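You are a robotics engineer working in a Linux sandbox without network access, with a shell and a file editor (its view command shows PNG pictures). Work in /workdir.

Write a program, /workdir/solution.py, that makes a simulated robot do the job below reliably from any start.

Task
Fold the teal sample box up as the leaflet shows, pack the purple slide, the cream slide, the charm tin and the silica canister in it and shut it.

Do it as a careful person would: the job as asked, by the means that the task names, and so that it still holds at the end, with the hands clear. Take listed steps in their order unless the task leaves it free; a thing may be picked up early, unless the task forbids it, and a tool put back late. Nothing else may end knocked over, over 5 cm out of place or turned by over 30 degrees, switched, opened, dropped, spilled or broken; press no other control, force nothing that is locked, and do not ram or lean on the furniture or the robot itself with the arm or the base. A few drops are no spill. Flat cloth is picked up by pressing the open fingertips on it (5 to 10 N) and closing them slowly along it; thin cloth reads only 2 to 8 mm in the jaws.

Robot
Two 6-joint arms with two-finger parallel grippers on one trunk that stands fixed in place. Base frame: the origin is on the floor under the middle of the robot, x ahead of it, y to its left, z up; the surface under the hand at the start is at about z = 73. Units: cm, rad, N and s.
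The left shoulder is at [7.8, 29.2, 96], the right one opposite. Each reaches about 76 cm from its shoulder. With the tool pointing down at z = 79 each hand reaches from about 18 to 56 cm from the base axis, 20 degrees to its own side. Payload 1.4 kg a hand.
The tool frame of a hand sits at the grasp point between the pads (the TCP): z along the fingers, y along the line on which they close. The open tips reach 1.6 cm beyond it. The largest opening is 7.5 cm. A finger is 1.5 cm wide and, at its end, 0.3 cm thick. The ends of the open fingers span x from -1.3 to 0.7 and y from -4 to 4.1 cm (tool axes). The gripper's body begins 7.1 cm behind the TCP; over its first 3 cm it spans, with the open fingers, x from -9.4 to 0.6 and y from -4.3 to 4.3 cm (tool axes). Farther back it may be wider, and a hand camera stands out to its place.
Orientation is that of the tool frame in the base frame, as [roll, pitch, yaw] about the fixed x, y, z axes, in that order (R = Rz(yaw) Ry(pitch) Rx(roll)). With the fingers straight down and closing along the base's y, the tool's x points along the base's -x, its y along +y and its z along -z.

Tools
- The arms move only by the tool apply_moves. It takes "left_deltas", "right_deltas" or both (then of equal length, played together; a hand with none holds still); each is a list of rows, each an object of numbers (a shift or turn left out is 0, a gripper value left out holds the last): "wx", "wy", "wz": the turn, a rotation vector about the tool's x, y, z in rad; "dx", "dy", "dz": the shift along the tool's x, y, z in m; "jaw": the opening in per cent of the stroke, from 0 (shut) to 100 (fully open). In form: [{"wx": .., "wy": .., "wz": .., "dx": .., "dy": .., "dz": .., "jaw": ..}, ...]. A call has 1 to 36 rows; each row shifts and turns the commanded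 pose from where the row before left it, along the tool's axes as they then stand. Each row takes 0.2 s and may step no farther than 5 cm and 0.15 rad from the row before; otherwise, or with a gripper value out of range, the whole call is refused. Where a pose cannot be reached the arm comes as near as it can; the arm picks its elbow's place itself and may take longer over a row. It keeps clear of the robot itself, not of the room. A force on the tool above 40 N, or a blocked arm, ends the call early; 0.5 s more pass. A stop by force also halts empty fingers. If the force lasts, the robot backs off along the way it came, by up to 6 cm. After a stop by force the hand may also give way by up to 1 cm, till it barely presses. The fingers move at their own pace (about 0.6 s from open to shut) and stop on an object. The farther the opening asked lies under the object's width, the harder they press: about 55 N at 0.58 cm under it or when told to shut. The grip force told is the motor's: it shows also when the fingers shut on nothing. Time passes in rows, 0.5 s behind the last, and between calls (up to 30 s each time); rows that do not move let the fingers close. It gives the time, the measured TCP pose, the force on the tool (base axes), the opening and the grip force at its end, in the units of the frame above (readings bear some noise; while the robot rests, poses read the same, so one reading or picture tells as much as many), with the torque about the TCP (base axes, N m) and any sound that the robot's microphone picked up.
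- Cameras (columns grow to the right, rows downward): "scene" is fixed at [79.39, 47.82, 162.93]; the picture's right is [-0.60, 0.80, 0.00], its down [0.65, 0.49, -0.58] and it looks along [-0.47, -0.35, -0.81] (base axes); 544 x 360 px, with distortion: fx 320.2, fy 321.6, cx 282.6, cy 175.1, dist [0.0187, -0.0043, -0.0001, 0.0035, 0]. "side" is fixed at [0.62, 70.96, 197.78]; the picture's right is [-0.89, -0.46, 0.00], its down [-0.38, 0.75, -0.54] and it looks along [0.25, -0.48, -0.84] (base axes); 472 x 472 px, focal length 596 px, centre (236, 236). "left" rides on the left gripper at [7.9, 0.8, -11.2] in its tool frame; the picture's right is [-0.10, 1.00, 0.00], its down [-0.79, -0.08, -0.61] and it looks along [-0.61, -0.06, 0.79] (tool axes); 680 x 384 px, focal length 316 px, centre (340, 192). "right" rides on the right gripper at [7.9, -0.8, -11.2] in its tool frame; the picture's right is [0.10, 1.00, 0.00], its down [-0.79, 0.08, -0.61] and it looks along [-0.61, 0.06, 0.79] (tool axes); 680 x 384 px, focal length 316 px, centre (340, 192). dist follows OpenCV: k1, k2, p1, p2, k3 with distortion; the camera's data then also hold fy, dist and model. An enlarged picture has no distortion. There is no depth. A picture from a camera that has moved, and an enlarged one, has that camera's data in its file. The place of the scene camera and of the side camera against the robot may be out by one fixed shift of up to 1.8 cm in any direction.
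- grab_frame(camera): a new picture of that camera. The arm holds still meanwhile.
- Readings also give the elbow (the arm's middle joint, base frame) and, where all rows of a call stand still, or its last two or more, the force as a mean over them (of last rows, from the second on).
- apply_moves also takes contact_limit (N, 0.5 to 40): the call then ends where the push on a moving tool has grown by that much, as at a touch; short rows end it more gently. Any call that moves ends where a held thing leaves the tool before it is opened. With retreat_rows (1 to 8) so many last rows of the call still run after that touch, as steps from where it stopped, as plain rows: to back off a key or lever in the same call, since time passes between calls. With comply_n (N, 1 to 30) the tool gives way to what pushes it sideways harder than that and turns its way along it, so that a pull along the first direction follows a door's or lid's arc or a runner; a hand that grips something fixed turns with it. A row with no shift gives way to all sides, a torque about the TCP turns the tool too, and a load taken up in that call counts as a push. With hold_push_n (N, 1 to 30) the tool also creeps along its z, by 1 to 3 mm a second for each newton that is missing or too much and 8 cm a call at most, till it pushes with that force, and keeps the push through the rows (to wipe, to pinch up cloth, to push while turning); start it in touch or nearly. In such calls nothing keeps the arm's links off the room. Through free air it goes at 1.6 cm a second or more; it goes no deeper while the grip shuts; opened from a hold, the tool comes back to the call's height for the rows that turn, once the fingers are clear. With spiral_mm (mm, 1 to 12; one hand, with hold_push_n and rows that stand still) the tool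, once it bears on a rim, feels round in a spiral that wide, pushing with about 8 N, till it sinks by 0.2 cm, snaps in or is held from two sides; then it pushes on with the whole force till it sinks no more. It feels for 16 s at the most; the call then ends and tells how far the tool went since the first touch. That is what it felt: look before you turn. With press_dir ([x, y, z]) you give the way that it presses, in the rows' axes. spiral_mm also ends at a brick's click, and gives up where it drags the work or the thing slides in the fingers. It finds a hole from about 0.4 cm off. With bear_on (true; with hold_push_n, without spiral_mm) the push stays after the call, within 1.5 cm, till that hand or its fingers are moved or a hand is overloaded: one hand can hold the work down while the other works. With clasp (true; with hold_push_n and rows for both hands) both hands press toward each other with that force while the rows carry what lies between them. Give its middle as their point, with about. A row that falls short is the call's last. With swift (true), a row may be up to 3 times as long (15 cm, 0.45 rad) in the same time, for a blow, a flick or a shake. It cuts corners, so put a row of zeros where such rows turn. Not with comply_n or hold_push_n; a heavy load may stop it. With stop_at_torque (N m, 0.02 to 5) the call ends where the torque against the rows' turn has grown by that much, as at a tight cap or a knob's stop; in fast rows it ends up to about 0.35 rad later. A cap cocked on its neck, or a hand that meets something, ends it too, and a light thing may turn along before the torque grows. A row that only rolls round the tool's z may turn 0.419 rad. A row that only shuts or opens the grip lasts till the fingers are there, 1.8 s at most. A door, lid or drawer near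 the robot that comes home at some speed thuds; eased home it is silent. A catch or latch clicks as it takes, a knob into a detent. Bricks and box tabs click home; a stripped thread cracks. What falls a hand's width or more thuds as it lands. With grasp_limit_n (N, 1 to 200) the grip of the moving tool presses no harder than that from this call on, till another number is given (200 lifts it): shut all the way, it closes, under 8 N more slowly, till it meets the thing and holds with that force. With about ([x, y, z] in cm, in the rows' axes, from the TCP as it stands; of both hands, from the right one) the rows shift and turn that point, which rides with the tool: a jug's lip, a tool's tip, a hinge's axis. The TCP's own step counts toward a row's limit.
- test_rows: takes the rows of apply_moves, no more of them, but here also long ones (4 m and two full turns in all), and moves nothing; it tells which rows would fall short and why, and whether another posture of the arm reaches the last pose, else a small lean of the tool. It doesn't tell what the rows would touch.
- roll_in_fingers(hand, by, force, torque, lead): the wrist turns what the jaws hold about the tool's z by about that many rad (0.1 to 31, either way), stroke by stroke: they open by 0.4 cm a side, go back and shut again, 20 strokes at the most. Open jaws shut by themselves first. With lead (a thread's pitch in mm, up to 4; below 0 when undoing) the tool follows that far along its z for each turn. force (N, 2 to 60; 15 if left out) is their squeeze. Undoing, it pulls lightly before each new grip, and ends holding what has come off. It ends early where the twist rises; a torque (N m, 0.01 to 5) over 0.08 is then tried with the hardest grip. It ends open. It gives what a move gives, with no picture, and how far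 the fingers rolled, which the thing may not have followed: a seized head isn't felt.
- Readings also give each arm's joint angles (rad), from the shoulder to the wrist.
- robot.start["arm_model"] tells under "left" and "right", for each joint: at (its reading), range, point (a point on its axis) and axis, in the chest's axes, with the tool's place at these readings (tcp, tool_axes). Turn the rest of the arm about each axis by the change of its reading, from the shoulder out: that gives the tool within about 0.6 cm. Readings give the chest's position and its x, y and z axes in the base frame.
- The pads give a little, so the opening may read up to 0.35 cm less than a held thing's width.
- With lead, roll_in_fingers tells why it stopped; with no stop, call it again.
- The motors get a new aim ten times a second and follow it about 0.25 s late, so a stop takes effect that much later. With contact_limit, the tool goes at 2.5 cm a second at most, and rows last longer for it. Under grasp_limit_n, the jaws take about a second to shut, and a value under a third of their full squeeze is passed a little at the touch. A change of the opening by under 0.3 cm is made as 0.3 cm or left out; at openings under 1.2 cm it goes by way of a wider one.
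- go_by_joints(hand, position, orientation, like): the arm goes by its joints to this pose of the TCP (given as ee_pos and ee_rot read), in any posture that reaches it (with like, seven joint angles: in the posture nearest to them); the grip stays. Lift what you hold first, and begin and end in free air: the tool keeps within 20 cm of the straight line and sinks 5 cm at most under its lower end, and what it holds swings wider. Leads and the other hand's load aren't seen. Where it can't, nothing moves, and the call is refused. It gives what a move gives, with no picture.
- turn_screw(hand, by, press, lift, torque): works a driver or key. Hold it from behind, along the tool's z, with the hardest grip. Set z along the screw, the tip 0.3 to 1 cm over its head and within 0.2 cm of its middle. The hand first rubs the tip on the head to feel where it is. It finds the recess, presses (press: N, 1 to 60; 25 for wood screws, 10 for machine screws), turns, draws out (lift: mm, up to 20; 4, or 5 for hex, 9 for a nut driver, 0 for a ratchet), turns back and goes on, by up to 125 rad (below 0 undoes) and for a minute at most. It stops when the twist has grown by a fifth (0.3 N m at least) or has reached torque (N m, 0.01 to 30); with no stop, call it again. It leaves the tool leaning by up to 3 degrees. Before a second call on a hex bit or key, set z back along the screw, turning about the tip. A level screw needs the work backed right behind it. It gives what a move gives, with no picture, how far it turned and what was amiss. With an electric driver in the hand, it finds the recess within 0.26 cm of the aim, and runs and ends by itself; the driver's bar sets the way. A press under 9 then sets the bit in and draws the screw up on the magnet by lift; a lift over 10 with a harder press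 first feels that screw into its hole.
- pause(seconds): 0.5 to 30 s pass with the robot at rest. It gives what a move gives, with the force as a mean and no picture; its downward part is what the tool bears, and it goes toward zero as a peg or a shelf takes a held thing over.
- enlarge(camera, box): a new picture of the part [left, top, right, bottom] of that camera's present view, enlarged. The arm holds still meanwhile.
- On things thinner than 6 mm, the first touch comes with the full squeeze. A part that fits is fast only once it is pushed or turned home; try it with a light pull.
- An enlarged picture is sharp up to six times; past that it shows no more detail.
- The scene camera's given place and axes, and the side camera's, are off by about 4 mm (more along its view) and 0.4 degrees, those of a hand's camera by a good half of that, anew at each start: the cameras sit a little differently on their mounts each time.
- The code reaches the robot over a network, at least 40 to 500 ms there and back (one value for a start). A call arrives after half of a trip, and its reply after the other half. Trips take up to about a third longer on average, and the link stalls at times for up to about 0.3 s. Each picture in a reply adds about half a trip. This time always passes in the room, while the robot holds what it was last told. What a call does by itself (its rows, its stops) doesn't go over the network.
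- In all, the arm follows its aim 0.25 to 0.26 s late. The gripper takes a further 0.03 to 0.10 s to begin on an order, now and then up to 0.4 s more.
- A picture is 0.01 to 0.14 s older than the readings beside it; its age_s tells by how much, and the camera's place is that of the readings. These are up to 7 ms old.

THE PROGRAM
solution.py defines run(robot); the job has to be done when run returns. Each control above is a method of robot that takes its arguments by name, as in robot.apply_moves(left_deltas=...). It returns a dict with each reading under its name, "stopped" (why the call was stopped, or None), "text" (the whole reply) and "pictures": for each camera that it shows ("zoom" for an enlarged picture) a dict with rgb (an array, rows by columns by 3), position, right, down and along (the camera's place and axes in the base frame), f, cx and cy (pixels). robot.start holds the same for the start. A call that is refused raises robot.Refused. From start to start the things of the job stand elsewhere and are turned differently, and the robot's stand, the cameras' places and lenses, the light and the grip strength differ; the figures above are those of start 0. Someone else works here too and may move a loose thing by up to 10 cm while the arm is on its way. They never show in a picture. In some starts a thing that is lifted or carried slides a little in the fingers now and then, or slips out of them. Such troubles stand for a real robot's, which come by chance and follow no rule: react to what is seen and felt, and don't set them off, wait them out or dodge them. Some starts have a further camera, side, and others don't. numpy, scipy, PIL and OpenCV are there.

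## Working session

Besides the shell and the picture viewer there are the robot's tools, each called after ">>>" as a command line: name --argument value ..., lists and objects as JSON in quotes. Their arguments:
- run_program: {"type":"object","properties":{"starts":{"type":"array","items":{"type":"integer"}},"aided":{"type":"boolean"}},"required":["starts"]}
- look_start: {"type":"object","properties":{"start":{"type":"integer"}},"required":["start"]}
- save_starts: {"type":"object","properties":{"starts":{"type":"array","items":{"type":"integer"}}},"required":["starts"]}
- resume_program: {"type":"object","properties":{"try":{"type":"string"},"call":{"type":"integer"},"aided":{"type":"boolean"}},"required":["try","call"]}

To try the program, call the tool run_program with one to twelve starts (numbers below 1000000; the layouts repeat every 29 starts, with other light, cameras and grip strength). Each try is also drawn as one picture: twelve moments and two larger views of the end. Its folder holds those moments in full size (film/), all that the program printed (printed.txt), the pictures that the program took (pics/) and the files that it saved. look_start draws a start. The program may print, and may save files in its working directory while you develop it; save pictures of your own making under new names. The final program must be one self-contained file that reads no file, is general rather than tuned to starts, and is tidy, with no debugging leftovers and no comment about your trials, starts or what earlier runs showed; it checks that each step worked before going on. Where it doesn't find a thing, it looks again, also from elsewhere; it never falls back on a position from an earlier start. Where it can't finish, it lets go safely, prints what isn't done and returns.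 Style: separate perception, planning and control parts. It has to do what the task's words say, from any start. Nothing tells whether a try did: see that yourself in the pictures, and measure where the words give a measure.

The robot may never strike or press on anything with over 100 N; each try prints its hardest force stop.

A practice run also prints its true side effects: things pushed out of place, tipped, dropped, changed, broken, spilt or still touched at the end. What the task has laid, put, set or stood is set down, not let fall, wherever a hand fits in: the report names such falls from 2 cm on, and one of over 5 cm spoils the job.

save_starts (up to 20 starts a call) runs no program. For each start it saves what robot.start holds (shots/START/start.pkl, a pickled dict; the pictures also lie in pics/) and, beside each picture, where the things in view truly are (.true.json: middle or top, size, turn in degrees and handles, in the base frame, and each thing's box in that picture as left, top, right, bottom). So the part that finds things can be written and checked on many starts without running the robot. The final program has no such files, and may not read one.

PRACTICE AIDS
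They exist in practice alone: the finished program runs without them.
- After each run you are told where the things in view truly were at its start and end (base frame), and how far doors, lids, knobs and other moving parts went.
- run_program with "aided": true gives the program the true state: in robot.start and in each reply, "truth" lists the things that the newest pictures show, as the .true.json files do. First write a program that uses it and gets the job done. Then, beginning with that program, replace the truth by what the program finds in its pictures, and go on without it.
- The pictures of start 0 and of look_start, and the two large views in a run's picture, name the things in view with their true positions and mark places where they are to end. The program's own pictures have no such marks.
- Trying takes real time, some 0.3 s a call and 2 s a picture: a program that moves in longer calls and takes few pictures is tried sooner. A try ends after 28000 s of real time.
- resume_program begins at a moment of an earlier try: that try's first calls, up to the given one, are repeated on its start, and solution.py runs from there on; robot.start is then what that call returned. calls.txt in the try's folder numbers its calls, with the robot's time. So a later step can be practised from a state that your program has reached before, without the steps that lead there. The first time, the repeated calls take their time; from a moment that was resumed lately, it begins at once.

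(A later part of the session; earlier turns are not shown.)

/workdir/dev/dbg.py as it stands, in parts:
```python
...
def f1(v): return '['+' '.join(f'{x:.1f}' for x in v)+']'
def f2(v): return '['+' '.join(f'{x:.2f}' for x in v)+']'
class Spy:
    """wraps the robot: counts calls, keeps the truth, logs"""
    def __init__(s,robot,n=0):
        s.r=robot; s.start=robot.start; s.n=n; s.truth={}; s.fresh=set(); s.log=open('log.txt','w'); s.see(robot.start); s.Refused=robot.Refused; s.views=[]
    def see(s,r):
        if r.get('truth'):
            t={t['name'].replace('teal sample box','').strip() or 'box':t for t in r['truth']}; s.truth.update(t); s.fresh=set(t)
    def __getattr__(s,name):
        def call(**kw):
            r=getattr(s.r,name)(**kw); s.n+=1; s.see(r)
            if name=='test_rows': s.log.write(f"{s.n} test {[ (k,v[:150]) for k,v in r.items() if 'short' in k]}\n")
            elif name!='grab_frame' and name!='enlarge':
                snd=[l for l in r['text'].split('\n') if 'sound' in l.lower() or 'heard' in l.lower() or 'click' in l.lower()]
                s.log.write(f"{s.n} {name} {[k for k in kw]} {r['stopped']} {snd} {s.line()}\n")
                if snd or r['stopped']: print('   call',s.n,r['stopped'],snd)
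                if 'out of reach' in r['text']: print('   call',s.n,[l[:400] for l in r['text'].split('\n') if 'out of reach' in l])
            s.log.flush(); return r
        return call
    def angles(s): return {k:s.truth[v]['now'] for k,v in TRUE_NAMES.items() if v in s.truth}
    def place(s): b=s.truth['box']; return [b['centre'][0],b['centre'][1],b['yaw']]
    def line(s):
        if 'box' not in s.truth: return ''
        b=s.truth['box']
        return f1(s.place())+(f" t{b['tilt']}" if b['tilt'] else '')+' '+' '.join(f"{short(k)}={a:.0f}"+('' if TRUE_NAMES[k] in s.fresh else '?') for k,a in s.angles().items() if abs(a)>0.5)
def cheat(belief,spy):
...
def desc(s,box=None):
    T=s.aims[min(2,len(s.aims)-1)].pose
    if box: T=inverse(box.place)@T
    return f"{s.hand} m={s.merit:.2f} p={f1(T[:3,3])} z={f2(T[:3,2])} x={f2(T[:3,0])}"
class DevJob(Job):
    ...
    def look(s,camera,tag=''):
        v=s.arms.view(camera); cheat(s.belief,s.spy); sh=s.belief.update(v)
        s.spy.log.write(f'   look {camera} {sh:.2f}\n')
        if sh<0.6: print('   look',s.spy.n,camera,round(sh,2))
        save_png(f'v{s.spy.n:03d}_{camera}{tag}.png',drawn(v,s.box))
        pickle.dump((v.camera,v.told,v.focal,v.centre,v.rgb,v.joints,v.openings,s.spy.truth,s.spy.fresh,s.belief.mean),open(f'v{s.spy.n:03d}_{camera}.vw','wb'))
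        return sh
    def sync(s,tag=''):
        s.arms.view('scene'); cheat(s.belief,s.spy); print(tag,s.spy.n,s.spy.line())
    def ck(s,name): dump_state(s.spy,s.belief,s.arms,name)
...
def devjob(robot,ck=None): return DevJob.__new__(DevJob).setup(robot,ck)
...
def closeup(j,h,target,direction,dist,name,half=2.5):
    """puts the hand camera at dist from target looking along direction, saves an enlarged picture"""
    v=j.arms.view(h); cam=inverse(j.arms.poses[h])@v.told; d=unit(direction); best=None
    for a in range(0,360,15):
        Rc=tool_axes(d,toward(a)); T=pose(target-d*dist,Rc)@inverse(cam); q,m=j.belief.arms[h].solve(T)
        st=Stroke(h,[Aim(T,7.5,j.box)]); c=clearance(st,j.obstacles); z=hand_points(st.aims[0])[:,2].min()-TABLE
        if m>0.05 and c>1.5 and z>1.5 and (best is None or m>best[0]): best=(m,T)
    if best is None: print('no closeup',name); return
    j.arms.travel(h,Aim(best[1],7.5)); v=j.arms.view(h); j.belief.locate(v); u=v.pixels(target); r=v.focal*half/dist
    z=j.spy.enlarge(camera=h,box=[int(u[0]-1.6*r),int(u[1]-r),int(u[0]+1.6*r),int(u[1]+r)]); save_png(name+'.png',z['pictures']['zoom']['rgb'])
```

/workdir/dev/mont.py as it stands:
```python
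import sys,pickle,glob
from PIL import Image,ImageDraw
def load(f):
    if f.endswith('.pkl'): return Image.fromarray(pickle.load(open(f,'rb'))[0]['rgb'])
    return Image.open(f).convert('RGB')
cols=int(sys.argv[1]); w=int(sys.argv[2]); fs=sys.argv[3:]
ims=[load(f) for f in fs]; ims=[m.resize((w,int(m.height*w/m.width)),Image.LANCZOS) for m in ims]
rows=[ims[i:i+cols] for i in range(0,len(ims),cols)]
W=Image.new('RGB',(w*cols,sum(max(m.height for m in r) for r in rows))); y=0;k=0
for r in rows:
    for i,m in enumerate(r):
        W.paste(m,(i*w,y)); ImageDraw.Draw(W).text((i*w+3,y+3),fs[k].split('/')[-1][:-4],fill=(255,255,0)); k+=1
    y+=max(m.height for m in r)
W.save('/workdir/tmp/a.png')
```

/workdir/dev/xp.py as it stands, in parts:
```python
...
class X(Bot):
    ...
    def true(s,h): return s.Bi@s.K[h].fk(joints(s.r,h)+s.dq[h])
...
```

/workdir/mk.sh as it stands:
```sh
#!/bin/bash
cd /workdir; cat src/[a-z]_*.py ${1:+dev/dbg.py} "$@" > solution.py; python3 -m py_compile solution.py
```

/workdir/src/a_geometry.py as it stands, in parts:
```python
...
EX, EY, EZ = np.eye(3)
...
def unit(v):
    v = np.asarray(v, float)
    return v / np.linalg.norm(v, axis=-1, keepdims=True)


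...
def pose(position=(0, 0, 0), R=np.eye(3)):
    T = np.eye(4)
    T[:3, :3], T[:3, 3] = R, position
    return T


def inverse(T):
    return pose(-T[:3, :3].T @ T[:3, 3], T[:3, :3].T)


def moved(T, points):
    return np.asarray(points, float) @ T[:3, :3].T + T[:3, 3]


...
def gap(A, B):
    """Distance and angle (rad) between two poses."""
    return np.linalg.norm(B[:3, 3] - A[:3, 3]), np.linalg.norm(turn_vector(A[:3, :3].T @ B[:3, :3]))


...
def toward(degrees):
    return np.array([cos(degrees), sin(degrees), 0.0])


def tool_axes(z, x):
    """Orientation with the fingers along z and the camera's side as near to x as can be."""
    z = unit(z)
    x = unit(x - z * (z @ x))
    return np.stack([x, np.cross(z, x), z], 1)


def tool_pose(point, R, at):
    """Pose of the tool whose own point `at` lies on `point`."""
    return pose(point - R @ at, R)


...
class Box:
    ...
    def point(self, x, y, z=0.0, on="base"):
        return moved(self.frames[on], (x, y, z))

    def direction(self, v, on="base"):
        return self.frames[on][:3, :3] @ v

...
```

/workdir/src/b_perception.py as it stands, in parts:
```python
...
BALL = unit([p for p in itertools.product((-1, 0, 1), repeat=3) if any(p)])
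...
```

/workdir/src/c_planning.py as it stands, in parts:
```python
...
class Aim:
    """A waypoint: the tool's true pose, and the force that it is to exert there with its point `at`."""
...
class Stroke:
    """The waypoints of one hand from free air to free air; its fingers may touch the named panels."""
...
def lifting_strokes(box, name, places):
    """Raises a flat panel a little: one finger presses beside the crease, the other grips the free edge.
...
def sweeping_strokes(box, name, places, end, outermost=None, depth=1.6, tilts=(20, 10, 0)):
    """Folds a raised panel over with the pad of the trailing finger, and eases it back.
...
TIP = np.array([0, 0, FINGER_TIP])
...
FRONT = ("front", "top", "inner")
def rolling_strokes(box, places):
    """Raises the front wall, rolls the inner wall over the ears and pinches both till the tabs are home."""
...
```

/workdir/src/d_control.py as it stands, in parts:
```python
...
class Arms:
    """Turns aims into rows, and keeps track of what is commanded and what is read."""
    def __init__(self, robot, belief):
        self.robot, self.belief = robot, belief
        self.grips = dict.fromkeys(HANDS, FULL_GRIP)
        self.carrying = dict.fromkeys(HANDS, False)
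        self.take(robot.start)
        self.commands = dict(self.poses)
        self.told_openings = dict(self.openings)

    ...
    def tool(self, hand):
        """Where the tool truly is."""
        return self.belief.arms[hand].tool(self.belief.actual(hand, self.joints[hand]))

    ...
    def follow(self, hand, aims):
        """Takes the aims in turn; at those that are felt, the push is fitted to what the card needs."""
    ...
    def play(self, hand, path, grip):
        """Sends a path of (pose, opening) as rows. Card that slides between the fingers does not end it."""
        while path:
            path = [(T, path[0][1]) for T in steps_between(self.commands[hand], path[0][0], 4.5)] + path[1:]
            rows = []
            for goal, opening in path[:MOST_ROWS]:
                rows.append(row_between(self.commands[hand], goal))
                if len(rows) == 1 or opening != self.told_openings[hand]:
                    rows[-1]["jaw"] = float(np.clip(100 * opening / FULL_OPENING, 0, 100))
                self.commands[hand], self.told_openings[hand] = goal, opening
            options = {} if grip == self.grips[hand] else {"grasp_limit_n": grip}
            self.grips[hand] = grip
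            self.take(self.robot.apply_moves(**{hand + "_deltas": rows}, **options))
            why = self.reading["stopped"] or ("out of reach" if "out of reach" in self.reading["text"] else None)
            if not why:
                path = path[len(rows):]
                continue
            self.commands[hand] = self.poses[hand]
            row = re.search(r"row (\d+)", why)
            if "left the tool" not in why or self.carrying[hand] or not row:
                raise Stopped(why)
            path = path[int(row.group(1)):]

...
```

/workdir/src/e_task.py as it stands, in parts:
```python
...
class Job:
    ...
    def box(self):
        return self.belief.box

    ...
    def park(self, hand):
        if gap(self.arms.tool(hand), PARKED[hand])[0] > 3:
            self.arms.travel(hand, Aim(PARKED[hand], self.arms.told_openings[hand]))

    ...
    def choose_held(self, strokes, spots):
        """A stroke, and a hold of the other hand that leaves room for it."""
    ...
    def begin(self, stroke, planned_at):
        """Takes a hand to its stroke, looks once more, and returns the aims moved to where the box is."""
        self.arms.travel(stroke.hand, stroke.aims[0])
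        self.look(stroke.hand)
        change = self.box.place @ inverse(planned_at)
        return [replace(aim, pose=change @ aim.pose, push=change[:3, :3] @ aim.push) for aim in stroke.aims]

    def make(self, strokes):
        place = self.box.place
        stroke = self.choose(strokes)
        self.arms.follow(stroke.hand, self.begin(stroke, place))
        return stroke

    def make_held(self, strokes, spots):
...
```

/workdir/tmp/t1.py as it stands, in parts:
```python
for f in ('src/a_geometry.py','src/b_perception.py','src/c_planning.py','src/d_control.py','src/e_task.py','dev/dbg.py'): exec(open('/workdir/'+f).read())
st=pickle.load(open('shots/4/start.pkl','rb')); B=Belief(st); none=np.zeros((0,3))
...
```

>>> resume_program --try "047_start4" --call 291 --aided true

```text
start 4: the program ran to its end; ended at 822 s after 2 calls; force stops 0; side effects: none; picture: runs/049_start4/film.png
truly, at the start (base frame, cm): teal sample box middle [41.2, 5.8, 73.1], turned -179.0 degrees; purple slide middle [29.1, 44.7, 75.2], turned -108.0 degrees; teal sample box inside top [41.2, 5.6, 73.3], turned -179.0 degrees; cream slide middle [52.5, 45.4, 75.2], turned 34.0 degrees; charm tin middle [26.9, -25.5, 74.1], turned 13.0 degrees; silica canister middle [43.0, -36.8, 74.5], turned 57.0 degrees; teal sample box inner wall middle [41.0, 22.9, 73.1], turned to -0.0 degrees (shut 90.0, open 0.0); teal sample box right front ear middle [27.5, 15.8, 73.1], turned to -0.0 degrees (shut 90.0, open 0.0); teal sample box wall top middle [41.0, 19.7, 73.1], turned to -0.0 degrees (shut 90.0, open 0.0); teal sample box front wall middle [41.1, 16.4, 73.1], turned to -0.0 degrees (shut 90.0, open 0.0); teal sample box right side middle [27.6,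 5.6, 73.1], turned to 0.0 degrees (shut 90.0, open 0.0); teal sample box right back ear middle [27.8, -4.7, 73.1], turned to 0.0 degrees (shut 90.0, open 0.0); teal sample box right lid wing middle [29.1, -15.5, 73.1], turned to 0.0 degrees (shut 90.0, open 0.0); teal sample box left front ear middle [54.7, 16.2, 73.1], turned to -0.0 degrees (shut 90.0, open 0.0); teal sample box back wall middle [41.4, -4.8, 73.1], turned to -0.0 degrees (shut 90.0, open 0.0); teal sample box lid middle [41.5, -14.9, 73.1], turned to -0.0 degrees (shut 90.0, open 0.0)
truly, at the end (base frame, cm): teal sample box middle [41.1, 6.0, 73.1], turned -178.0 degrees; purple slide middle [29.1, 44.7, 75.2], turned -108.0 degrees; teal sample box inside top [41.1, 5.8, 73.3], turned -178.0 degrees; cream slide middle [52.5, 45.4, 75.2], turned 34.0 degrees; charm tin middle [26.9, -25.5, 74.1], turned 13.0 degrees; silica canister middle [43.0, -36.8, 74.5], turned 57.0 degrees; teal sample box left back ear middle [49.1, -1.8, 76.1], turned to 75.7 degrees (shut 90.0, open 0.0); teal sample box right back ear middle [33.6, -2.1, 76.1], turned to 79.7 degrees (shut 90.0, open 0.0); teal sample box back wall middle [41.4, -4.6, 73.1], turned to -0.0 degrees (shut 90.0, open 0.0); teal sample box left side middle [51.8, 6.3, 76.1], turned to 89.9 degrees (shut 90.0, open 0.0); teal sample box wall top middle [40.9, 13.3, 79.2], turned to 69.5 degrees (shut 90.0, open 0.0); teal sample box lid middle [41.7, -14.7, 73.1], turned to 0.0 degrees (shut 90.0, open 0.0); teal sample box right side middle [30.5, 5.7, 76.1], turned to 90.2 degrees (shut 90.0, open 0.0); teal sample box inner wall middle [40.9, 12.9, 76.4], turned to 109.1 degrees (shut 90.0, open 0.0); teal sample box front wall middle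 [40.9, 13.7, 76.1], turned to 89.9 degrees (shut 90.0, open 0.0); teal sample box left lid wing middle [54.1, -14.7, 73.2], turned to 0.1 degrees (shut 90.0, open 0.0)
truly, parts that move: teal sample box inner wall turns from 90 (shut) to 0 (open) degrees: -0 at the start, -0 to 109.1 on the way, 109.1 at the end; teal sample box right front ear turns from 90 (shut) to 0 (open) degrees: -0 at the start, -0 to -0 on the way, -0 at the end; teal sample box wall top turns from 90 (shut) to 0 (open) degrees: -0 at the start, -0 to 69.5 on the way, 69.5 at the end; teal sample box front wall turns from 90 (shut) to 0 (open) degrees: -0 at the start, -0 to 89.9 on the way, 89.9 at the end; teal sample box right side turns from 90 (shut) to 0 (open) degrees: 0 at the start, 0 to 90.2 on the way, 90.2 at the end; teal sample box right back ear turns from 90 (shut) to 0 (open) degrees: 0 at the start, 0 to 79.7 on the way, 79.7 at the end; teal sample box right lid wing turns from 90 (shut) to 0 (open) degrees: 0 at the start, 0 to 0 on the way, 0 at the end; teal sample box left front ear turns from 90 (shut) to 0 (open) degrees: -0 at the start, -0 to -0 on the way, -0 at the end
no closeup c1
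no closeup c2
```

```bash
cd /workdir && python3 - <<'EOF'
p='dev/dbg.py'; s=open(p).read()
s=s.replace("""    for a in range(0,360,15):
        Rc=tool_axes(d,toward(a)); T=pose(target-d*dist,Rc)""","""    d0,dist0=d,dist
    for a,dv,dist in itertools.product(range(0,360,15),[np.zeros(3),*BALL*.25],(dist0,dist0+5)):
        d=unit(d0+dv); Rc=tool_axes(d,toward(a)); T=pose(target-d*dist,Rc)""")
s=s.replace("        st=Stroke(h,[Aim(T,7.5,j.box)])","        if m<0.05: continue\n        m=min(m,.2)-np.linalg.norm(dv)-dist/50; st=Stroke(h,[Aim(T,7.5,j.box)])")
s=s.replace("if m>0.05 and c>1.5 and z>1.5 and (best is None or m>best[0]): best=(m,T)","if c>1.5 and z>1.5 and (best is None or m>best[0]): best=(m,T,dist)")
s=s.replace("r=v.focal*half/dist\n","r=v.focal*half/best[2]\n")
open(p,'w').write(s)
EOF
cat > dev/y1.py <<'EOF'
def run(robot):
    j=devjob(robot,'/workdir/runs/047_start4/ck_rolled.pkl'); box=j.box; j.park('left')
    closeup(j,'right',box.point(5.8,-7,.3),box.direction((0,-1,-1)),21,'c1',2.2)
    closeup(j,'right',box.point(-5.8,-7,.3),box.direction((-.6,-.6,-1)),21,'c2',2.2)
EOF
./mk.sh dev/y1.py
```

```text
(no output)
```

>>> resume_program --try "047_start4" --call 291 --aided true

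```text
start 4: the program ran to its end; ended at 838 s after 9 calls; force stops 0; side effects: none; picture: runs/050_start4/film.png
truly, at the start (base frame, cm): teal sample box middle [41.2, 5.8, 73.1], turned -179.0 degrees; purple slide middle [29.1, 44.7, 75.2], turned -108.0 degrees; teal sample box inside top [41.2, 5.6, 73.3], turned -179.0 degrees; cream slide middle [52.5, 45.4, 75.2], turned 34.0 degrees; charm tin middle [26.9, -25.5, 74.1], turned 13.0 degrees; silica canister middle [43.0, -36.8, 74.5], turned 57.0 degrees; teal sample box inner wall middle [41.0, 22.9, 73.1], turned to -0.0 degrees (shut 90.0, open 0.0); teal sample box right front ear middle [27.5, 15.8, 73.1], turned to -0.0 degrees (shut 90.0, open 0.0); teal sample box wall top middle [41.0, 19.7, 73.1], turned to -0.0 degrees (shut 90.0, open 0.0); teal sample box front wall middle [41.1, 16.4, 73.1], turned to -0.0 degrees (shut 90.0, open 0.0); teal sample box right side middle [27.6, 5.6, 73.1], turned to 0.0 degrees (shut 90.0, open 0.0); teal sample box right back ear middle [27.8, -4.7, 73.1], turned to 0.0 degrees (shut 90.0, open 0.0); teal sample box right lid wing middle [29.1, -15.5, 73.1], turned to 0.0 degrees (shut 90.0, open 0.0); teal sample box left front ear middle [54.7, 16.2, 73.1], turned to -0.0 degrees (shut 90.0, open 0.0); teal sample box back wall middle [41.4, -4.8, 73.1], turned to -0.0 degrees (shut 90.0, open 0.0); teal sample box lid middle [41.5, -14.9, 73.1], turned to -0.0 degrees (shut 90.0, open 0.0)
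truly, at the end (base frame, cm): teal sample box middle [41.1, 6.0, 73.1], turned -178.0 degrees; purple slide middle [29.1, 44.7, 75.2], turned -108.0 degrees; teal sample box inside top [41.1, 5.8, 73.3], turned -178.0 degrees; cream slide middle [52.5, 45.4, 75.2], turned 34.0 degrees; charm tin middle [26.9, -25.5, 74.1], turned 13.0 degrees; silica canister middle [43.0, -36.8, 74.5], turned 57.0 degrees; teal sample box wall top middle [40.9, 13.3, 79.2], turned to 69.5 degrees (shut 90.0, open 0.0); teal sample box inner wall middle [40.9, 12.9, 76.4], turned to 109.1 degrees (shut 90.0, open 0.0); teal sample box front wall middle [40.9, 13.7, 76.1], turned to 89.9 degrees (shut 90.0, open 0.0); teal sample box right side middle [30.5, 5.7, 76.1], turned to 90.2 degrees (shut 90.0, open 0.0); teal sample box left side middle [51.8, 6.3, 76.1], turned to 89.9 degrees (shut 90.0, open 0.0); teal sample box right back ear middle [33.6, -2.1, 76.1], turned to 79.7 degrees (shut 90.0, open 0.0); teal sample box left back ear middle [49.1, -1.8, 76.1], turned to 75.7 degrees (shut 90.0, open 0.0); teal sample box back wall middle [41.4, -4.6, 73.1], turned to -0.0 degrees (shut 90.0, open 0.0); teal sample box lid middle [41.7, -14.7, 73.1], turned to 0.0 degrees (shut 90.0, open 0.0); teal sample box right lid wing middle [29.2, -15.4, 73.2], turned to 0.1 degrees (shut 90.0, open 0.0)
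truly, parts that move: teal sample box inner wall turns from 90 (shut) to 0 (open) degrees: -0 at the start, -0 to 109.1 on the way, 109.1 at the end; teal sample box right front ear turns from 90 (shut) to 0 (open) degrees: -0 at the start, -0 to 89.6 on the way, 89.6 at the end; teal sample box wall top turns from 90 (shut) to 0 (open) degrees: -0 at the start, -0 to 69.5 on the way, 69.5 at the end; teal sample box front wall turns from 90 (shut) to 0 (open) degrees: -0 at the start, -0 to 89.9 on the way, 89.9 at the end; teal sample box right side turns from 90 (shut) to 0 (open) degrees: 0 at the start, 0 to 90.2 on the way, 90.2 at the end; teal sample box right back ear turns from 90 (shut) to 0 (open) degrees: 0 at the start, 0 to 79.7 on the way, 79.7 at the end; teal sample box right lid wing turns from 90 (shut) to 0 (open) degrees: 0 at the start, 0 to 0.1 on the way, 0.1 at the end; teal sample box left front ear turns from 90 (shut) to 0 (open) degrees: -0 at the start, -0 to -0 on the way, -0 at the end
```

```bash
cd /workdir && python3 dev/mont.py 2 680 runs/050_start4/c?.png
```

```text
(no output)
```

View /workdir/tmp/a.png

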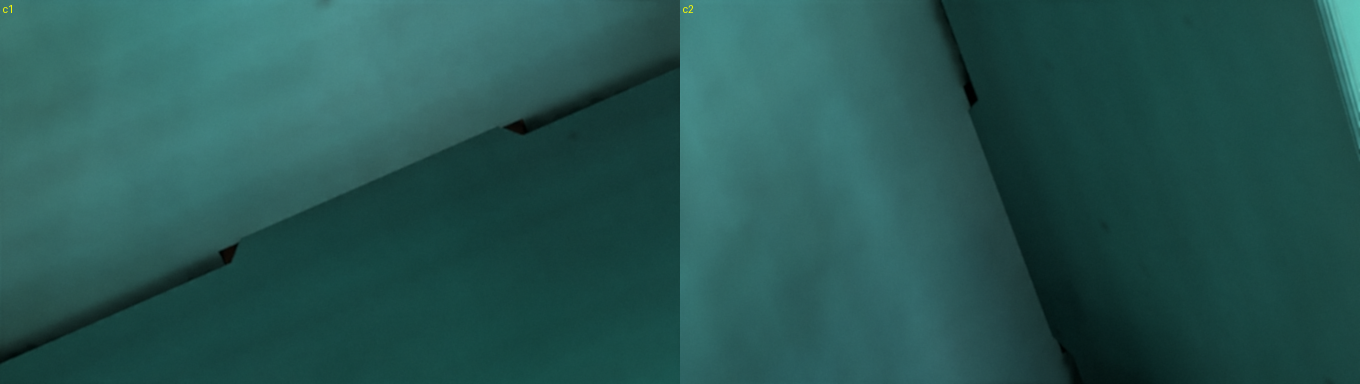

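```bash
cd /workdir && cat > dev/y1.py <<'EOF'
SP2=[(x,y) for x in(-4,0,4) for y in(5,11,17)]
def run(robot):
    j=devjob(robot,'/workdir/runs/044_start4/ck_right.pkl')
    place=j.box.place
    st,ho=j.choose_held(rolling_strokes(j.box,(-1,0,1)),SP2)
    hs=j.begin(ho,place); j.arms.follow(ho.hand,hs)
    aims=j.begin(st,place); h=st.hand
    j.arms.follow(h,aims[:17]); a=aims[17]
    known=set(j.arms.reading)
    def rep(tag):
        t=j.spy.angles(); r=j.arms.reading
        print(tag,[round(t[n],1) for n in FRONT],round(sum(t[n] for n in FRONT),1),'w',r[h+'_gripper_width'],'G',r[h+'_grasp_force'],{k:r[k] for k in set(r)-known})
    tk=Arms.take
    def take(s,r): tk(s,r); rep('  '+str(j.spy.n))
    Arms.take=take
    for w in(2.8,2.3,1.9,1.6,1.3,1.0,0):
        j.arms.follow(h,[replace(a,opening=w,grip=200,wait=3)])
    print([l[:60] for l in j.arms.reading['text'].split('\n') if not l.startswith(('left','right','chest'))])
    j.arms.follow(h,[replace(a,opening=3,grip=200,wait=3)])
    j.ck('rolled')
EOF
./mk.sh dev/y1.py
```

```text
(no output)
```

>>> resume_program --try "044_start4" --call 268 --aided true

```text
start 4: the program ran to its end; ended at 817 s after 20 calls; force stops 0; side effects: none; picture: runs/051_start4/film.png
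truly, at the start (base frame, cm): teal sample box middle [41.2, 5.8, 73.1], turned -179.0 degrees; purple slide middle [29.1, 44.7, 75.2], turned -108.0 degrees; teal sample box inside top [41.2, 5.6, 73.3], turned -179.0 degrees; cream slide middle [52.5, 45.4, 75.2], turned 34.0 degrees; charm tin middle [26.9, -25.5, 74.1], turned 13.0 degrees; silica canister middle [43.0, -36.8, 74.5], turned 57.0 degrees; teal sample box inner wall middle [41.0, 22.9, 73.1], turned to -0.0 degrees (shut 90.0, open 0.0); teal sample box right front ear middle [27.5, 15.8, 73.1], turned to -0.0 degrees (shut 90.0, open 0.0); teal sample box wall top middle [41.0, 19.7, 73.1], turned to -0.0 degrees (shut 90.0, open 0.0); teal sample box front wall middle [41.1, 16.4, 73.1], turned to -0.0 degrees (shut 90.0, open 0.0); teal sample box right side middle [27.6, 5.6, 73.1], turned to 0.0 degrees (shut 90.0, open 0.0); teal sample box right back ear middle [27.8, -4.7, 73.1], turned to 0.0 degrees (shut 90.0, open 0.0); teal sample box right lid wing middle [29.1, -15.5, 73.1], turned to 0.0 degrees (shut 90.0, open 0.0); teal sample box left front ear middle [54.7, 16.2, 73.1], turned to -0.0 degrees (shut 90.0, open 0.0); teal sample box back wall middle [41.4, -4.8, 73.1], turned to -0.0 degrees (shut 90.0, open 0.0); teal sample box lid middle [41.5, -14.9, 73.1], turned to -0.0 degrees (shut 90.0, open 0.0)
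truly, at the end (base frame, cm): teal sample box middle [41.1, 5.9, 73.1], turned -178.0 degrees; purple slide middle [29.1, 44.7, 75.2], turned -108.0 degrees; teal sample box inside top [41.1, 5.7, 73.3], turned -178.0 degrees; cream slide middle [52.5, 45.4, 75.2], turned 34.0 degrees; charm tin middle [26.9, -25.5, 74.1], turned 13.0 degrees; silica canister middle [43.0, -36.8, 74.5], turned 57.0 degrees; teal sample box back wall middle [41.5, -4.7, 73.1], turned to 0.0 degrees (shut 90.0, open 0.0); teal sample box front wall middle [40.8, 13.6, 76.1], turned to 89.8 degrees (shut 90.0, open 0.0); teal sample box inner wall middle [40.8, 12.8, 76.4], turned to 108.9 degrees (shut 90.0, open 0.0); teal sample box wall top middle [40.8, 13.2, 79.2], turned to 69.6 degrees (shut 90.0, open 0.0); teal sample box right front ear middle [33.1, 12.9, 76.1], turned to 89.6 degrees (shut 90.0, open 0.0); teal sample box right back ear middle [33.6, -2.3, 76.1], turned to 79.4 degrees (shut 90.0, open 0.0); teal sample box left back ear middle [49.2, -1.9, 76.1], turned to 75.5 degrees (shut 90.0, open 0.0); teal sample box left front ear middle [48.5, 13.5, 76.1], turned to 89.6 degrees (shut 90.0, open 0.0); teal sample box lid middle [41.9, -14.8, 73.1], turned to -0.0 degrees (shut 90.0, open 0.0); teal sample box right side middle [30.5, 5.5, 76.1], turned to 90.2 degrees (shut 90.0, open 0.0)
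truly, parts that move: teal sample box inner wall turns from 90 (shut) to 0 (open) degrees: -0 at the start, -0 to 110.4 on the way, 108.9 at the end; teal sample box right front ear turns from 90 (shut) to 0 (open) degrees: -0 at the start, -0 to 96.8 on the way, 89.6 at the end; teal sample box wall top turns from 90 (shut) to 0 (open) degrees: -0 at the start, -0 to 97.5 on the way, 69.6 at the end; teal sample box front wall turns from 90 (shut) to 0 (open) degrees: -0 at the start, -0 to 90.6 on the way, 89.8 at the end; teal sample box right side turns from 90 (shut) to 0 (open) degrees: 0 at the start, 0 to 90.3 on the way, 90.2 at the end; teal sample box right back ear turns from 90 (shut) to 0 (open) degrees: 0 at the start, 0 to 79.7 on the way, 79.4 at the end; teal sample box right lid wing turns from 90 (shut) to 0 (open) degrees: 0 at the start, 0 to 0.1 on the way, 0.1 at the end; teal sample box left front ear turns from 90 (shut) to 0 (open) degrees: -0 at the start, -0 to 97.7 on the way, 89.6 at the end
  281 [89.0, 95.4, 66.0] 250.4 w 2.74 G 11.6 {'right_mean force': [-1.24, -2.11, 20.72], 'left_mean force': [0.53, -0.5, -0.54]}
   call 282 stopped in row 4 (left hand): the held thing left the tool; the commanded pose is now the measured one []
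  282 [88.9, 78.4, 87.8] 255.1 w 2.3 G 2.0 {'right_mean force': [-1.01, -2.04, 21.31], 'left_mean force': [0.87, 0.02, 0.19], 'stopped in row 4 (left hand)': 'the held thing left the tool; the commanded pose is now the measured one'}
   call 283 stopped in row 4 (left hand): the held thing left the tool; the commanded pose is now the measured one []
  283 [89.8, 69.8, 108.2] 267.8 w 1.92 G 0.0 {'right_mean force': [0.35, -0.22, 1.85], 'left_mean force': [1.84, -0.63, 0.29], 'stopped in row 4 (left hand)': 'the held thing left the tool; the commanded pose is now the measured one'}
  284 [89.8, 69.8, 108.1] 267.7 w 1.62 G 0.0 {'right_mean force': [-0.11, 0.22, 0.25], 'left_mean force': [0.14, 0.17, -0.67]}
  285 [89.8, 69.7, 108.1] 267.6 w 1.31 G 0.1 {'right_mean force': [-0.22, -0.04, -0.04], 'left_mean force': [-1.17, 0.8, -0.04]}
   call 286 stopped in row 4 (left hand): the held thing left the tool; the commanded pose is now the measured one []
  286 [90.0, 69.8, 110.2] 270.0 w 0.9 G 12.0 {'right_mean force': [0.0, 0.24, -0.02], 'left_mean force': [1.1, -0.63, -0.58], 'stopped in row 4 (left hand)': 'the held thing left the tool; the commanded pose is now the measured one'}
  287 [90.0, 69.7, 110.4] 270.1 w 0.83 G 53.0 {'right_mean force': [0.31, -0.17, 0.11], 'left_mean force': [-1.9, 0.86, 0.29]}
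['time_s: 815.0']
  288 [89.8, 69.6, 108.9] 268.3 w 3.04 G 0.0 {'right_mean force': [0.6, 0.09, 0.06], 'left_mean force': [-0.53, 0.49, -0.06]}
CK rolled call 288
```

```bash
cd /workdir && python3 - <<'EOF'
p='src/d_control.py'; s=open(p).read()
s=s.replace("""            self.commands[hand] = self.poses[hand]
            row = re""","""            self.commands = dict(self.poses)
            row = re""")
open(p,'w').write(s)
EOF
cat > dev/y1.py <<'EOF'
def run(robot):
    j=devjob(robot,'/workdir/runs/051_start4/ck_rolled.pkl'); box=j.box; h='left'; j.arms.commands['right']=j.arms.poses['right']
    R=tool_axes(-EZ,box.direction(EX))
    def A(y,z,o,f=0,R=R,x=0,**k): return Aim(tool_pose(box.point(x,y,z),R,TIP),o,box,-f*EZ,TIP,**k)
    def rep(tag):
        t=j.spy.angles(); r=j.arms.reading
        print(tag,[round(t[n],1) for n in FRONT],round(sum(t[n] for n in FRONT),1),'w',r[h+'_gripper_width'],'G',r[h+'_grasp_force'],f1(moved(inverse(box.place)@j.arms.tool(h),TIP)),[k for k in r if not k.startswith(('left','right','chest','time','text','pic','stopped','truth'))])
    for g,f in((8,14),(18,28)):
        j.arms.follow(h,[A(-7.3,3.5,2.5,wait=2)]); rep('up')
        j.arms.follow(h,[A(-7.3,3.5,0,wait=8,grip=g)]); rep('pinch')
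        j.arms.follow(h,[A(-7.3,2,0,f,wait=2,grip=g,pace=.6)]); rep('wipe')
        j.arms.follow(h,[A(-7.3,.3,0,f,wait=2,grip=g,pace=.6)]); rep('wipe')
        j.arms.follow(h,[A(-7.3,.3,0,0,wait=2,grip=g),A(-7.3,.3,2.5,0,wait=3)]); rep('open')
EOF
./mk.sh dev/y1.py
```

```text
(no output)
```

>>> resume_program --try "051_start4" --call 288 --aided true

```text
start 4: the program crashed; ended at 841 s after 10 calls; force stops 0; side effects: sample box front is still touched; sample box inner is still touched; picture: runs/052_start4/film.png
truly, at the start (base frame, cm): teal sample box middle [41.2, 5.8, 73.1], turned -179.0 degrees; purple slide middle [29.1, 44.7, 75.2], turned -108.0 degrees; teal sample box inside top [41.2, 5.6, 73.3], turned -179.0 degrees; cream slide middle [52.5, 45.4, 75.2], turned 34.0 degrees; charm tin middle [26.9, -25.5, 74.1], turned 13.0 degrees; silica canister middle [43.0, -36.8, 74.5], turned 57.0 degrees; teal sample box inner wall middle [41.0, 22.9, 73.1], turned to -0.0 degrees (shut 90.0, open 0.0); teal sample box right front ear middle [27.5, 15.8, 73.1], turned to -0.0 degrees (shut 90.0, open 0.0); teal sample box wall top middle [41.0, 19.7, 73.1], turned to -0.0 degrees (shut 90.0, open 0.0); teal sample box front wall middle [41.1, 16.4, 73.1], turned to -0.0 degrees (shut 90.0, open 0.0); teal sample box right side middle [27.6, 5.6, 73.1], turned to 0.0 degrees (shut 90.0, open 0.0); teal sample box right back ear middle [27.8, -4.7, 73.1], turned to 0.0 degrees (shut 90.0, open 0.0); teal sample box right lid wing middle [29.1, -15.5, 73.1], turned to 0.0 degrees (shut 90.0, open 0.0); teal sample box left front ear middle [54.7, 16.2, 73.1], turned to -0.0 degrees (shut 90.0, open 0.0); teal sample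 box back wall middle [41.4, -4.8, 73.1], turned to -0.0 degrees (shut 90.0, open 0.0); teal sample box lid middle [41.5, -14.9, 73.1], turned to -0.0 degrees (shut 90.0, open 0.0)
truly, at the end (base frame, cm): teal sample box middle [41.1, 5.7, 73.2], turned -178.0 degrees; purple slide middle [29.1, 44.7, 75.2], turned -108.0 degrees; teal sample box inside top [41.1, 5.6, 73.4], turned -178.0 degrees; cream slide middle [52.5, 45.4, 75.2], turned 34.0 degrees; charm tin middle [26.9, -25.5, 74.1], turned 13.0 degrees; silica canister middle [43.0, -36.8, 74.5], turned 57.0 degrees; teal sample box inner wall middle [40.8, 12.7, 76.3], turned to 99.3 degrees (shut 90.0, open 0.0); teal sample box wall top middle [40.8, 13.1, 79.2], turned to 81.0 degrees (shut 90.0, open 0.0); teal sample box front wall middle [40.8, 13.4, 76.2], turned to 89.7 degrees (shut 90.0, open 0.0); teal sample box back wall middle [41.5, -4.9, 73.2], turned to 0.2 degrees (shut 90.0, open 0.0); teal sample box right back ear middle [33.6, -2.4, 76.1], turned to 78.9 degrees (shut 90.0, open 0.0); teal sample box right front ear middle [33.1, 12.8, 76.2], turned to 89.6 degrees (shut 90.0, open 0.0); teal sample box left front ear middle [48.5, 13.3, 76.2], turned to 89.6 degrees (shut 90.0, open 0.0); teal sample box left back ear middle [49.2, -2.1, 76.1], turned to 75.0 degrees (shut 90.0, open 0.0); teal sample box lid middle [41.9, -15.0, 73.2], turned to -0.0 degrees (shut 90.0, open 0.0); teal sample box right side middle [30.5, 5.3, 76.2], turned to 90.2 degrees (shut 90.0, open 0.0)
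truly, parts that move: teal sample box inner wall turns from 90 (shut) to 0 (open) degrees: -0 at the start, -0 to 110.4 on the way, 99.3 at the end; teal sample box right front ear turns from 90 (shut) to 0 (open) degrees: -0 at the start, -0 to 96.8 on the way, 89.6 at the end; teal sample box wall top turns from 90 (shut) to 0 (open) degrees: -0 at the start, -0 to 97.5 on the way, 81 at the end; teal sample box front wall turns from 90 (shut) to 0 (open) degrees: -0 at the start, -0 to 90.6 on the way, 89.7 at the end; teal sample box right side turns from 90 (shut) to 0 (open) degrees: 0 at the start, 0 to 90.3 on the way, 90.2 at the end; teal sample box right back ear turns from 90 (shut) to 0 (open) degrees: 0 at the start, 0 to 79.7 on the way, 78.9 at the end; teal sample box right lid wing turns from 90 (shut) to 0 (open) degrees: 0 at the start, 0 to 0.1 on the way, 0.1 at the end; teal sample box left front ear turns from 90 (shut) to 0 (open) degrees: -0 at the start, -0 to 97.7 on the way, 89.6 at the end
up [89.8, 69.6, 108.9] 268.3 w 2.54 G 0.0 [0.0 -7.3 3.5] []
pinch [89.9, 69.4, 109.0] 268.3 w 0.98 G 5.7 [-0.1 -7.2 3.6] []
wipe [89.9, 69.5, 109.1] 268.5 w 1.01 G 6.9 [-0.1 -7.3 1.9] []
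wipe [89.9, 69.4, 109.2] 268.5 w 1.02 G 7.5 [-0.2 -7.3 0.6] []
open [89.9, 69.4, 109.3] 268.6 w 2.53 G 0.1 [-0.2 -7.2 0.8] []
up [89.9, 69.4, 109.3] 268.6 w 2.53 G 0.1 [0.2 -7.4 3.1] []
pinch [90.0, 69.6, 110.4] 270.0 w 0.88 G 23.2 [0.1 -7.3 3.4] []
   call 297 None ['heard: click, click']
wipe [89.8, 80.4, 99.9] 270.1 w 0.9 G 24.4 [0.5 -7.6 2.3] ['heard']
   call 298 stopped in row 5 (left hand): the arm was blocked; the commanded pose is now the measured one []
Traceback (most recent call last):
  File "solution.py", line 1363, in run
    j.arms.follow(h,[A(-7.3,.3,0,f,wait=2,grip=g,pace=.6)]); rep('wipe')
    ~~~~~~~~~~~~~^^^^^^^^^^^^^^^^^^^^^^^^^^^^^^^^^^^^^^^^^^
  File "solution.py", line 1075, in follow
    self.pass_through(hand, batch)
    ~~~~~~~~~~~~~~~~~^^^^^^^^^^^^^
  File "solution.py", line 1084, in pass_through
    self.play(hand, path, grip)
    ~~~~~~~~~^^^^^^^^^^^^^^^^^^
  File "solution.py", line 1106, in play
    raise Stopped(why)
<run_path>.Stopped: stopped in row 5 (left hand): the arm was blocked; the commanded pose is now the measured one
```

```bash
cd /workdir
cat > dev/y1.py <<'EOF'
def run(robot):
    j=devjob(robot,'/workdir/runs/051_start4/ck_rolled.pkl'); box=j.box; h='left'; j.arms.commands['right']=j.arms.poses['right']
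    R=tool_axes(-EZ,box.direction(EX))
    def A(y,z,o,f=0,R=R,x=0,**k): return Aim(tool_pose(box.point(x,y,z),R,TIP),o,box,-f*EZ,TIP,**k)
    def rep(tag):
        t=j.spy.angles(); r=j.arms.reading
        print(tag,[round(t[n],1) for n in FRONT],round(sum(t[n] for n in FRONT),1),'w',r[h+'_gripper_width'],'G',r[h+'_grasp_force'],f1(moved(inverse(box.place)@j.arms.tool(h),TIP)),f1(r[h+'_ft_force']),round(gap(j.arms.commands[h],j.arms.poses[h])[1],2),r.get('heard'))
    g=18
    j.arms.follow(h,[A(-7.3,2.5,2.5,wait=2)]); rep('up')
    j.arms.follow(h,[A(-7.3,2.5,0,wait=8,grip=g)]); rep('pinch')
    for f in(8,12,16,20,24,28):
        j.arms.follow(h,[A(-7.3,2.3,0,f,wait=2,grip=g,pace=.6)]); rep(f'wipe{f}')
    j.arms.follow(h,[A(-7.3,2,0,0,wait=2,grip=g),A(-7.3,2,2.5,0,wait=3),A(-7.3,8,2.5)]); rep('open')
    R2=tool_axes(-EZ,box.direction(-EY))
    j.arms.follow(h,[A(-7.0,7,2,R=R2)])
    for f in(8,15):
        j.arms.follow(h,[A(-7.0,6.2,2,f,R=R2,wait=2)]); rep(f'press{f}')
    j.arms.follow(h,[A(-7.0,9,2,R=R2)]); rep('off'); j.park(h); j.park('right'); j.sync(); j.ck('locked')
EOF
./mk.sh dev/y1.py
```

```text
(no output)
```

>>> resume_program --try "051_start4" --call 288 --aided true

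```text
start 4: the program ran to its end; ended at 858 s after 18 calls; force stops 0; side effects: none; picture: runs/053_start4/film.png
truly, at the start (base frame, cm): teal sample box middle [41.2, 5.8, 73.1], turned -179.0 degrees; purple slide middle [29.1, 44.7, 75.2], turned -108.0 degrees; teal sample box inside top [41.2, 5.6, 73.3], turned -179.0 degrees; cream slide middle [52.5, 45.4, 75.2], turned 34.0 degrees; charm tin middle [26.9, -25.5, 74.1], turned 13.0 degrees; silica canister middle [43.0, -36.8, 74.5], turned 57.0 degrees; teal sample box inner wall middle [41.0, 22.9, 73.1], turned to -0.0 degrees (shut 90.0, open 0.0); teal sample box right front ear middle [27.5, 15.8, 73.1], turned to -0.0 degrees (shut 90.0, open 0.0); teal sample box wall top middle [41.0, 19.7, 73.1], turned to -0.0 degrees (shut 90.0, open 0.0); teal sample box front wall middle [41.1, 16.4, 73.1], turned to -0.0 degrees (shut 90.0, open 0.0); teal sample box right side middle [27.6, 5.6, 73.1], turned to 0.0 degrees (shut 90.0, open 0.0); teal sample box right back ear middle [27.8, -4.7, 73.1], turned to 0.0 degrees (shut 90.0, open 0.0); teal sample box right lid wing middle [29.1, -15.5, 73.1], turned to 0.0 degrees (shut 90.0, open 0.0); teal sample box left front ear middle [54.7, 16.2, 73.1], turned to -0.0 degrees (shut 90.0, open 0.0); teal sample box back wall middle [41.4, -4.8, 73.1], turned to -0.0 degrees (shut 90.0, open 0.0); teal sample box lid middle [41.5, -14.9, 73.1], turned to -0.0 degrees (shut 90.0, open 0.0)
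truly, at the end (base frame, cm): teal sample box middle [41.1, 5.6, 73.2], turned -178.0 degrees; purple slide middle [29.1, 44.7, 75.2], turned -108.0 degrees; teal sample box inside top [41.1, 5.4, 73.3], turned -178.0 degrees; cream slide middle [52.5, 45.4, 75.2], turned 34.0 degrees; charm tin middle [26.9, -25.5, 74.1], turned 13.0 degrees; silica canister middle [43.0, -36.8, 74.5], turned 57.0 degrees; teal sample box lid flap middle [42.2, -24.8, 73.1], turned to 0.0 degrees (shut 90.0, open 0.0); teal sample box wall top middle [40.8, 12.9, 79.1], turned to 83.5 degrees (shut 90.0, open 0.0); teal sample box right lid wing middle [29.4, -15.9, 73.2], turned to 0.1 degrees (shut 90.0, open 0.0); teal sample box front wall middle [40.8, 13.2, 76.1], turned to 89.6 degrees (shut 90.0, open 0.0); teal sample box inner wall middle [40.8, 12.5, 76.2], turned to 95.7 degrees (shut 90.0, open 0.0); teal sample box lid middle [41.8, -15.1, 73.1], turned to 0.1 degrees (shut 90.0, open 0.0); teal sample box right side middle [30.5, 5.2, 76.1], turned to 90.2 degrees (shut 90.0, open 0.0); teal sample box right back ear middle [33.6, -2.6, 76.1], turned to 79.3 degrees (shut 90.0, open 0.0); teal sample box left lid wing middle [54.3, -15.1, 73.2], turned to 0.1 degrees (shut 90.0, open 0.0); teal sample box back wall middle [41.5, -5.1, 73.2], turned to -0.1 degrees (shut 90.0, open 0.0)
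truly, parts that move: teal sample box inner wall turns from 90 (shut) to 0 (open) degrees: -0 at the start, -0 to 109.8 on the way, 95.7 at the end; teal sample box right front ear turns from 90 (shut) to 0 (open) degrees: -0 at the start, -0 to -0 on the way, -0 at the end; teal sample box wall top turns from 90 (shut) to 0 (open) degrees: -0 at the start, -0 to 83.5 on the way, 83.5 at the end; teal sample box front wall turns from 90 (shut) to 0 (open) degrees: -0 at the start, -0 to 90 on the way, 89.6 at the end; teal sample box right side turns from 90 (shut) to 0 (open) degrees: 0 at the start, 0 to 90.2 on the way, 90.2 at the end; teal sample box right back ear turns from 90 (shut) to 0 (open) degrees: 0 at the start, 0 to 79.4 on the way, 79.3 at the end; teal sample box right lid wing turns from 90 (shut) to 0 (open) degrees: 0 at the start, 0 to 0.1 on the way, 0.1 at the end; teal sample box left front ear turns from 90 (shut) to 0 (open) degrees: -0 at the start, -0 to -0 on the way, -0 at the end
up [89.8, 69.6, 108.9] 268.3 w 2.54 G 0.0 [0.1 -7.2 2.6] [-1.7 0.2 0.3] 0.01 None
pinch [90.0, 70.3, 109.8] 270.1 w 0.9 G 20.6 [0.0 -7.2 2.6] [-0.7 -0.3 0.4] 0.0 None
wipe8 [90.0, 70.3, 109.8] 270.1 w 0.9 G 20.9 [0.0 -7.3 2.4] [-0.2 0.2 9.9] 0.03 None
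wipe12 [90.0, 70.4, 109.6] 270.0 w 0.9 G 20.8 [0.0 -7.3 2.4] [1.3 -2.0 13.1] 0.04 None
wipe16 [90.0, 70.6, 109.4] 270.0 w 0.9 G 20.9 [0.1 -7.3 2.3] [-1.5 -0.4 15.9] 0.06 None
wipe20 [89.9, 71.7, 108.5] 270.1 w 0.9 G 20.6 [0.1 -7.3 2.2] [-1.4 0.0 20.2] 0.07 None
wipe24 [89.7, 79.1, 101.3] 270.1 w 0.9 G 20.9 [0.1 -7.3 2.1] [1.5 -0.8 22.5] 0.08 None
   call 296 None ['heard: click, click']
wipe28 [89.8, 80.5, 99.9] 270.2 w 0.9 G 21.7 [0.2 -7.3 1.9] [0.1 -1.4 27.5] 0.1 click, click
open [89.6, 80.1, 99.1] 268.8 w 2.5 G 0.1 [0.2 -7.3 7.6] [-3.4 2.2 -1.1] 0.01 None
press8 [89.6, 80.1, 99.1] 268.8 w 2.0 G 0.2 [0.2 -6.9 6.3] [0.5 -1.0 9.9] 0.05 None
press15 [89.6, 83.5, 95.7] 268.8 w 2.0 G 0.3 [0.3 -6.9 6.2] [-1.1 0.9 16.1] 0.09 None
off [89.6, 83.5, 95.7] 268.8 w 2.0 G 0.0 [0.2 -7.0 8.6] [3.2 -3.3 -0.5] 0.0 None
 306 [41.1 5.6 -178.0] front=90 top=84 inner=96 s+=90 s-=90? fe+=90? fe-=90? be+=79 be-=75?
CK locked call 306
```

```bash
cd /workdir
tail -4 runs/029_start4/printed.txt; python3 - <<'EOF'
import json,glob,numpy as np,collections
acc=collections.defaultdict(list)
for f in glob.glob('/workdir/shots/*/pics/*.true.json'):
    d=json.load(open(f))
    for t in (d if isinstance(d,list) else d.get('things',[])):
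        if 'pivot' in t:
            ax=np.array(t['axis']); n=np.cross([0,0,1],ax); n/=np.linalg.norm(n)
            acc[t['name']].append(abs((np.array(t['centre'])-t['pivot'])@n))
        elif 'size' in t and 'slide' in t['name'] : acc[t['name']+' size']=[t['size']]
for k,v in acc.items(): print(k,len(v),np.round(np.mean(v,0),3))
EOF
```

```text
    ~~~~~~~~~^^^^^^^^^^^^^^^^^^
  File "solution.py", line 958, in play
    raise Stopped(self.reading["stopped"] or "out of reach")
<run_path>.Stopped: stopped in row 19 (right hand): the arm was blocked; the commanded pose is now the measured one
purple slide size 1 [ 5.3 13.4  4.4]
cream slide size 1 [ 5.3 13.4  4.4]
teal sample box front wall 124 2.974
teal sample box wall top 104 0.337
teal sample box inner wall 96 2.91
teal sample box left front ear 52 2.938
teal sample box lid 132 7.146
teal sample box left side 48 2.954
teal sample box back wall 156 2.96
teal sample box lid flap 132 2.483
teal sample box right lid wing 128 2.22
teal sample box right front ear 132 2.926
teal sample box right back ear 140 2.949
teal sample box left lid wing 84 2.239
teal sample box right side 140 2.974
teal sample box left back ear 56 2.939
```

```bash
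cd /workdir && cat > dev/y1.py <<'EOF'
SP=[(x,y) for x in(-5,0,5) for y in(11,16,21)]
def run(robot):
    j=devjob(robot,'/workdir/runs/053_start4/ck_locked.pkl')
    for n,end in(('wing+',172),('wing-',172),('flap',0)):
        st=j.make(lifting_strokes(j.box,n,(-1,0,1))); print(desc(st,j.box)); j.look(st.hand); j.sync()
        if end:
            st,ho=j.make_held(sweeping_strokes(j.box,n,(-1,0,1),end,depth=1.4),SP); print(desc(st,j.box),'|',desc(ho,j.box)); j.sync()
        j.ck(n)
EOF
./mk.sh dev/y1.py; sed -i 's/if abs(a)>0.5)$/if abs(a)>0.5 and k not in s.mute)/; s/s.views=\[\]$/s.views=[]; s.mute=MUTE/; s/^class Spy:/MUTE=set()\nclass Spy:/' dev/dbg.py; sed -i "s/^def run(robot):/MUTE|={*FRONT,'side+','side-','front ear+','front ear-'}\ndef run(robot):/" dev/y1.py; ./mk.sh dev/y1.py
```

```text
(no output)
```

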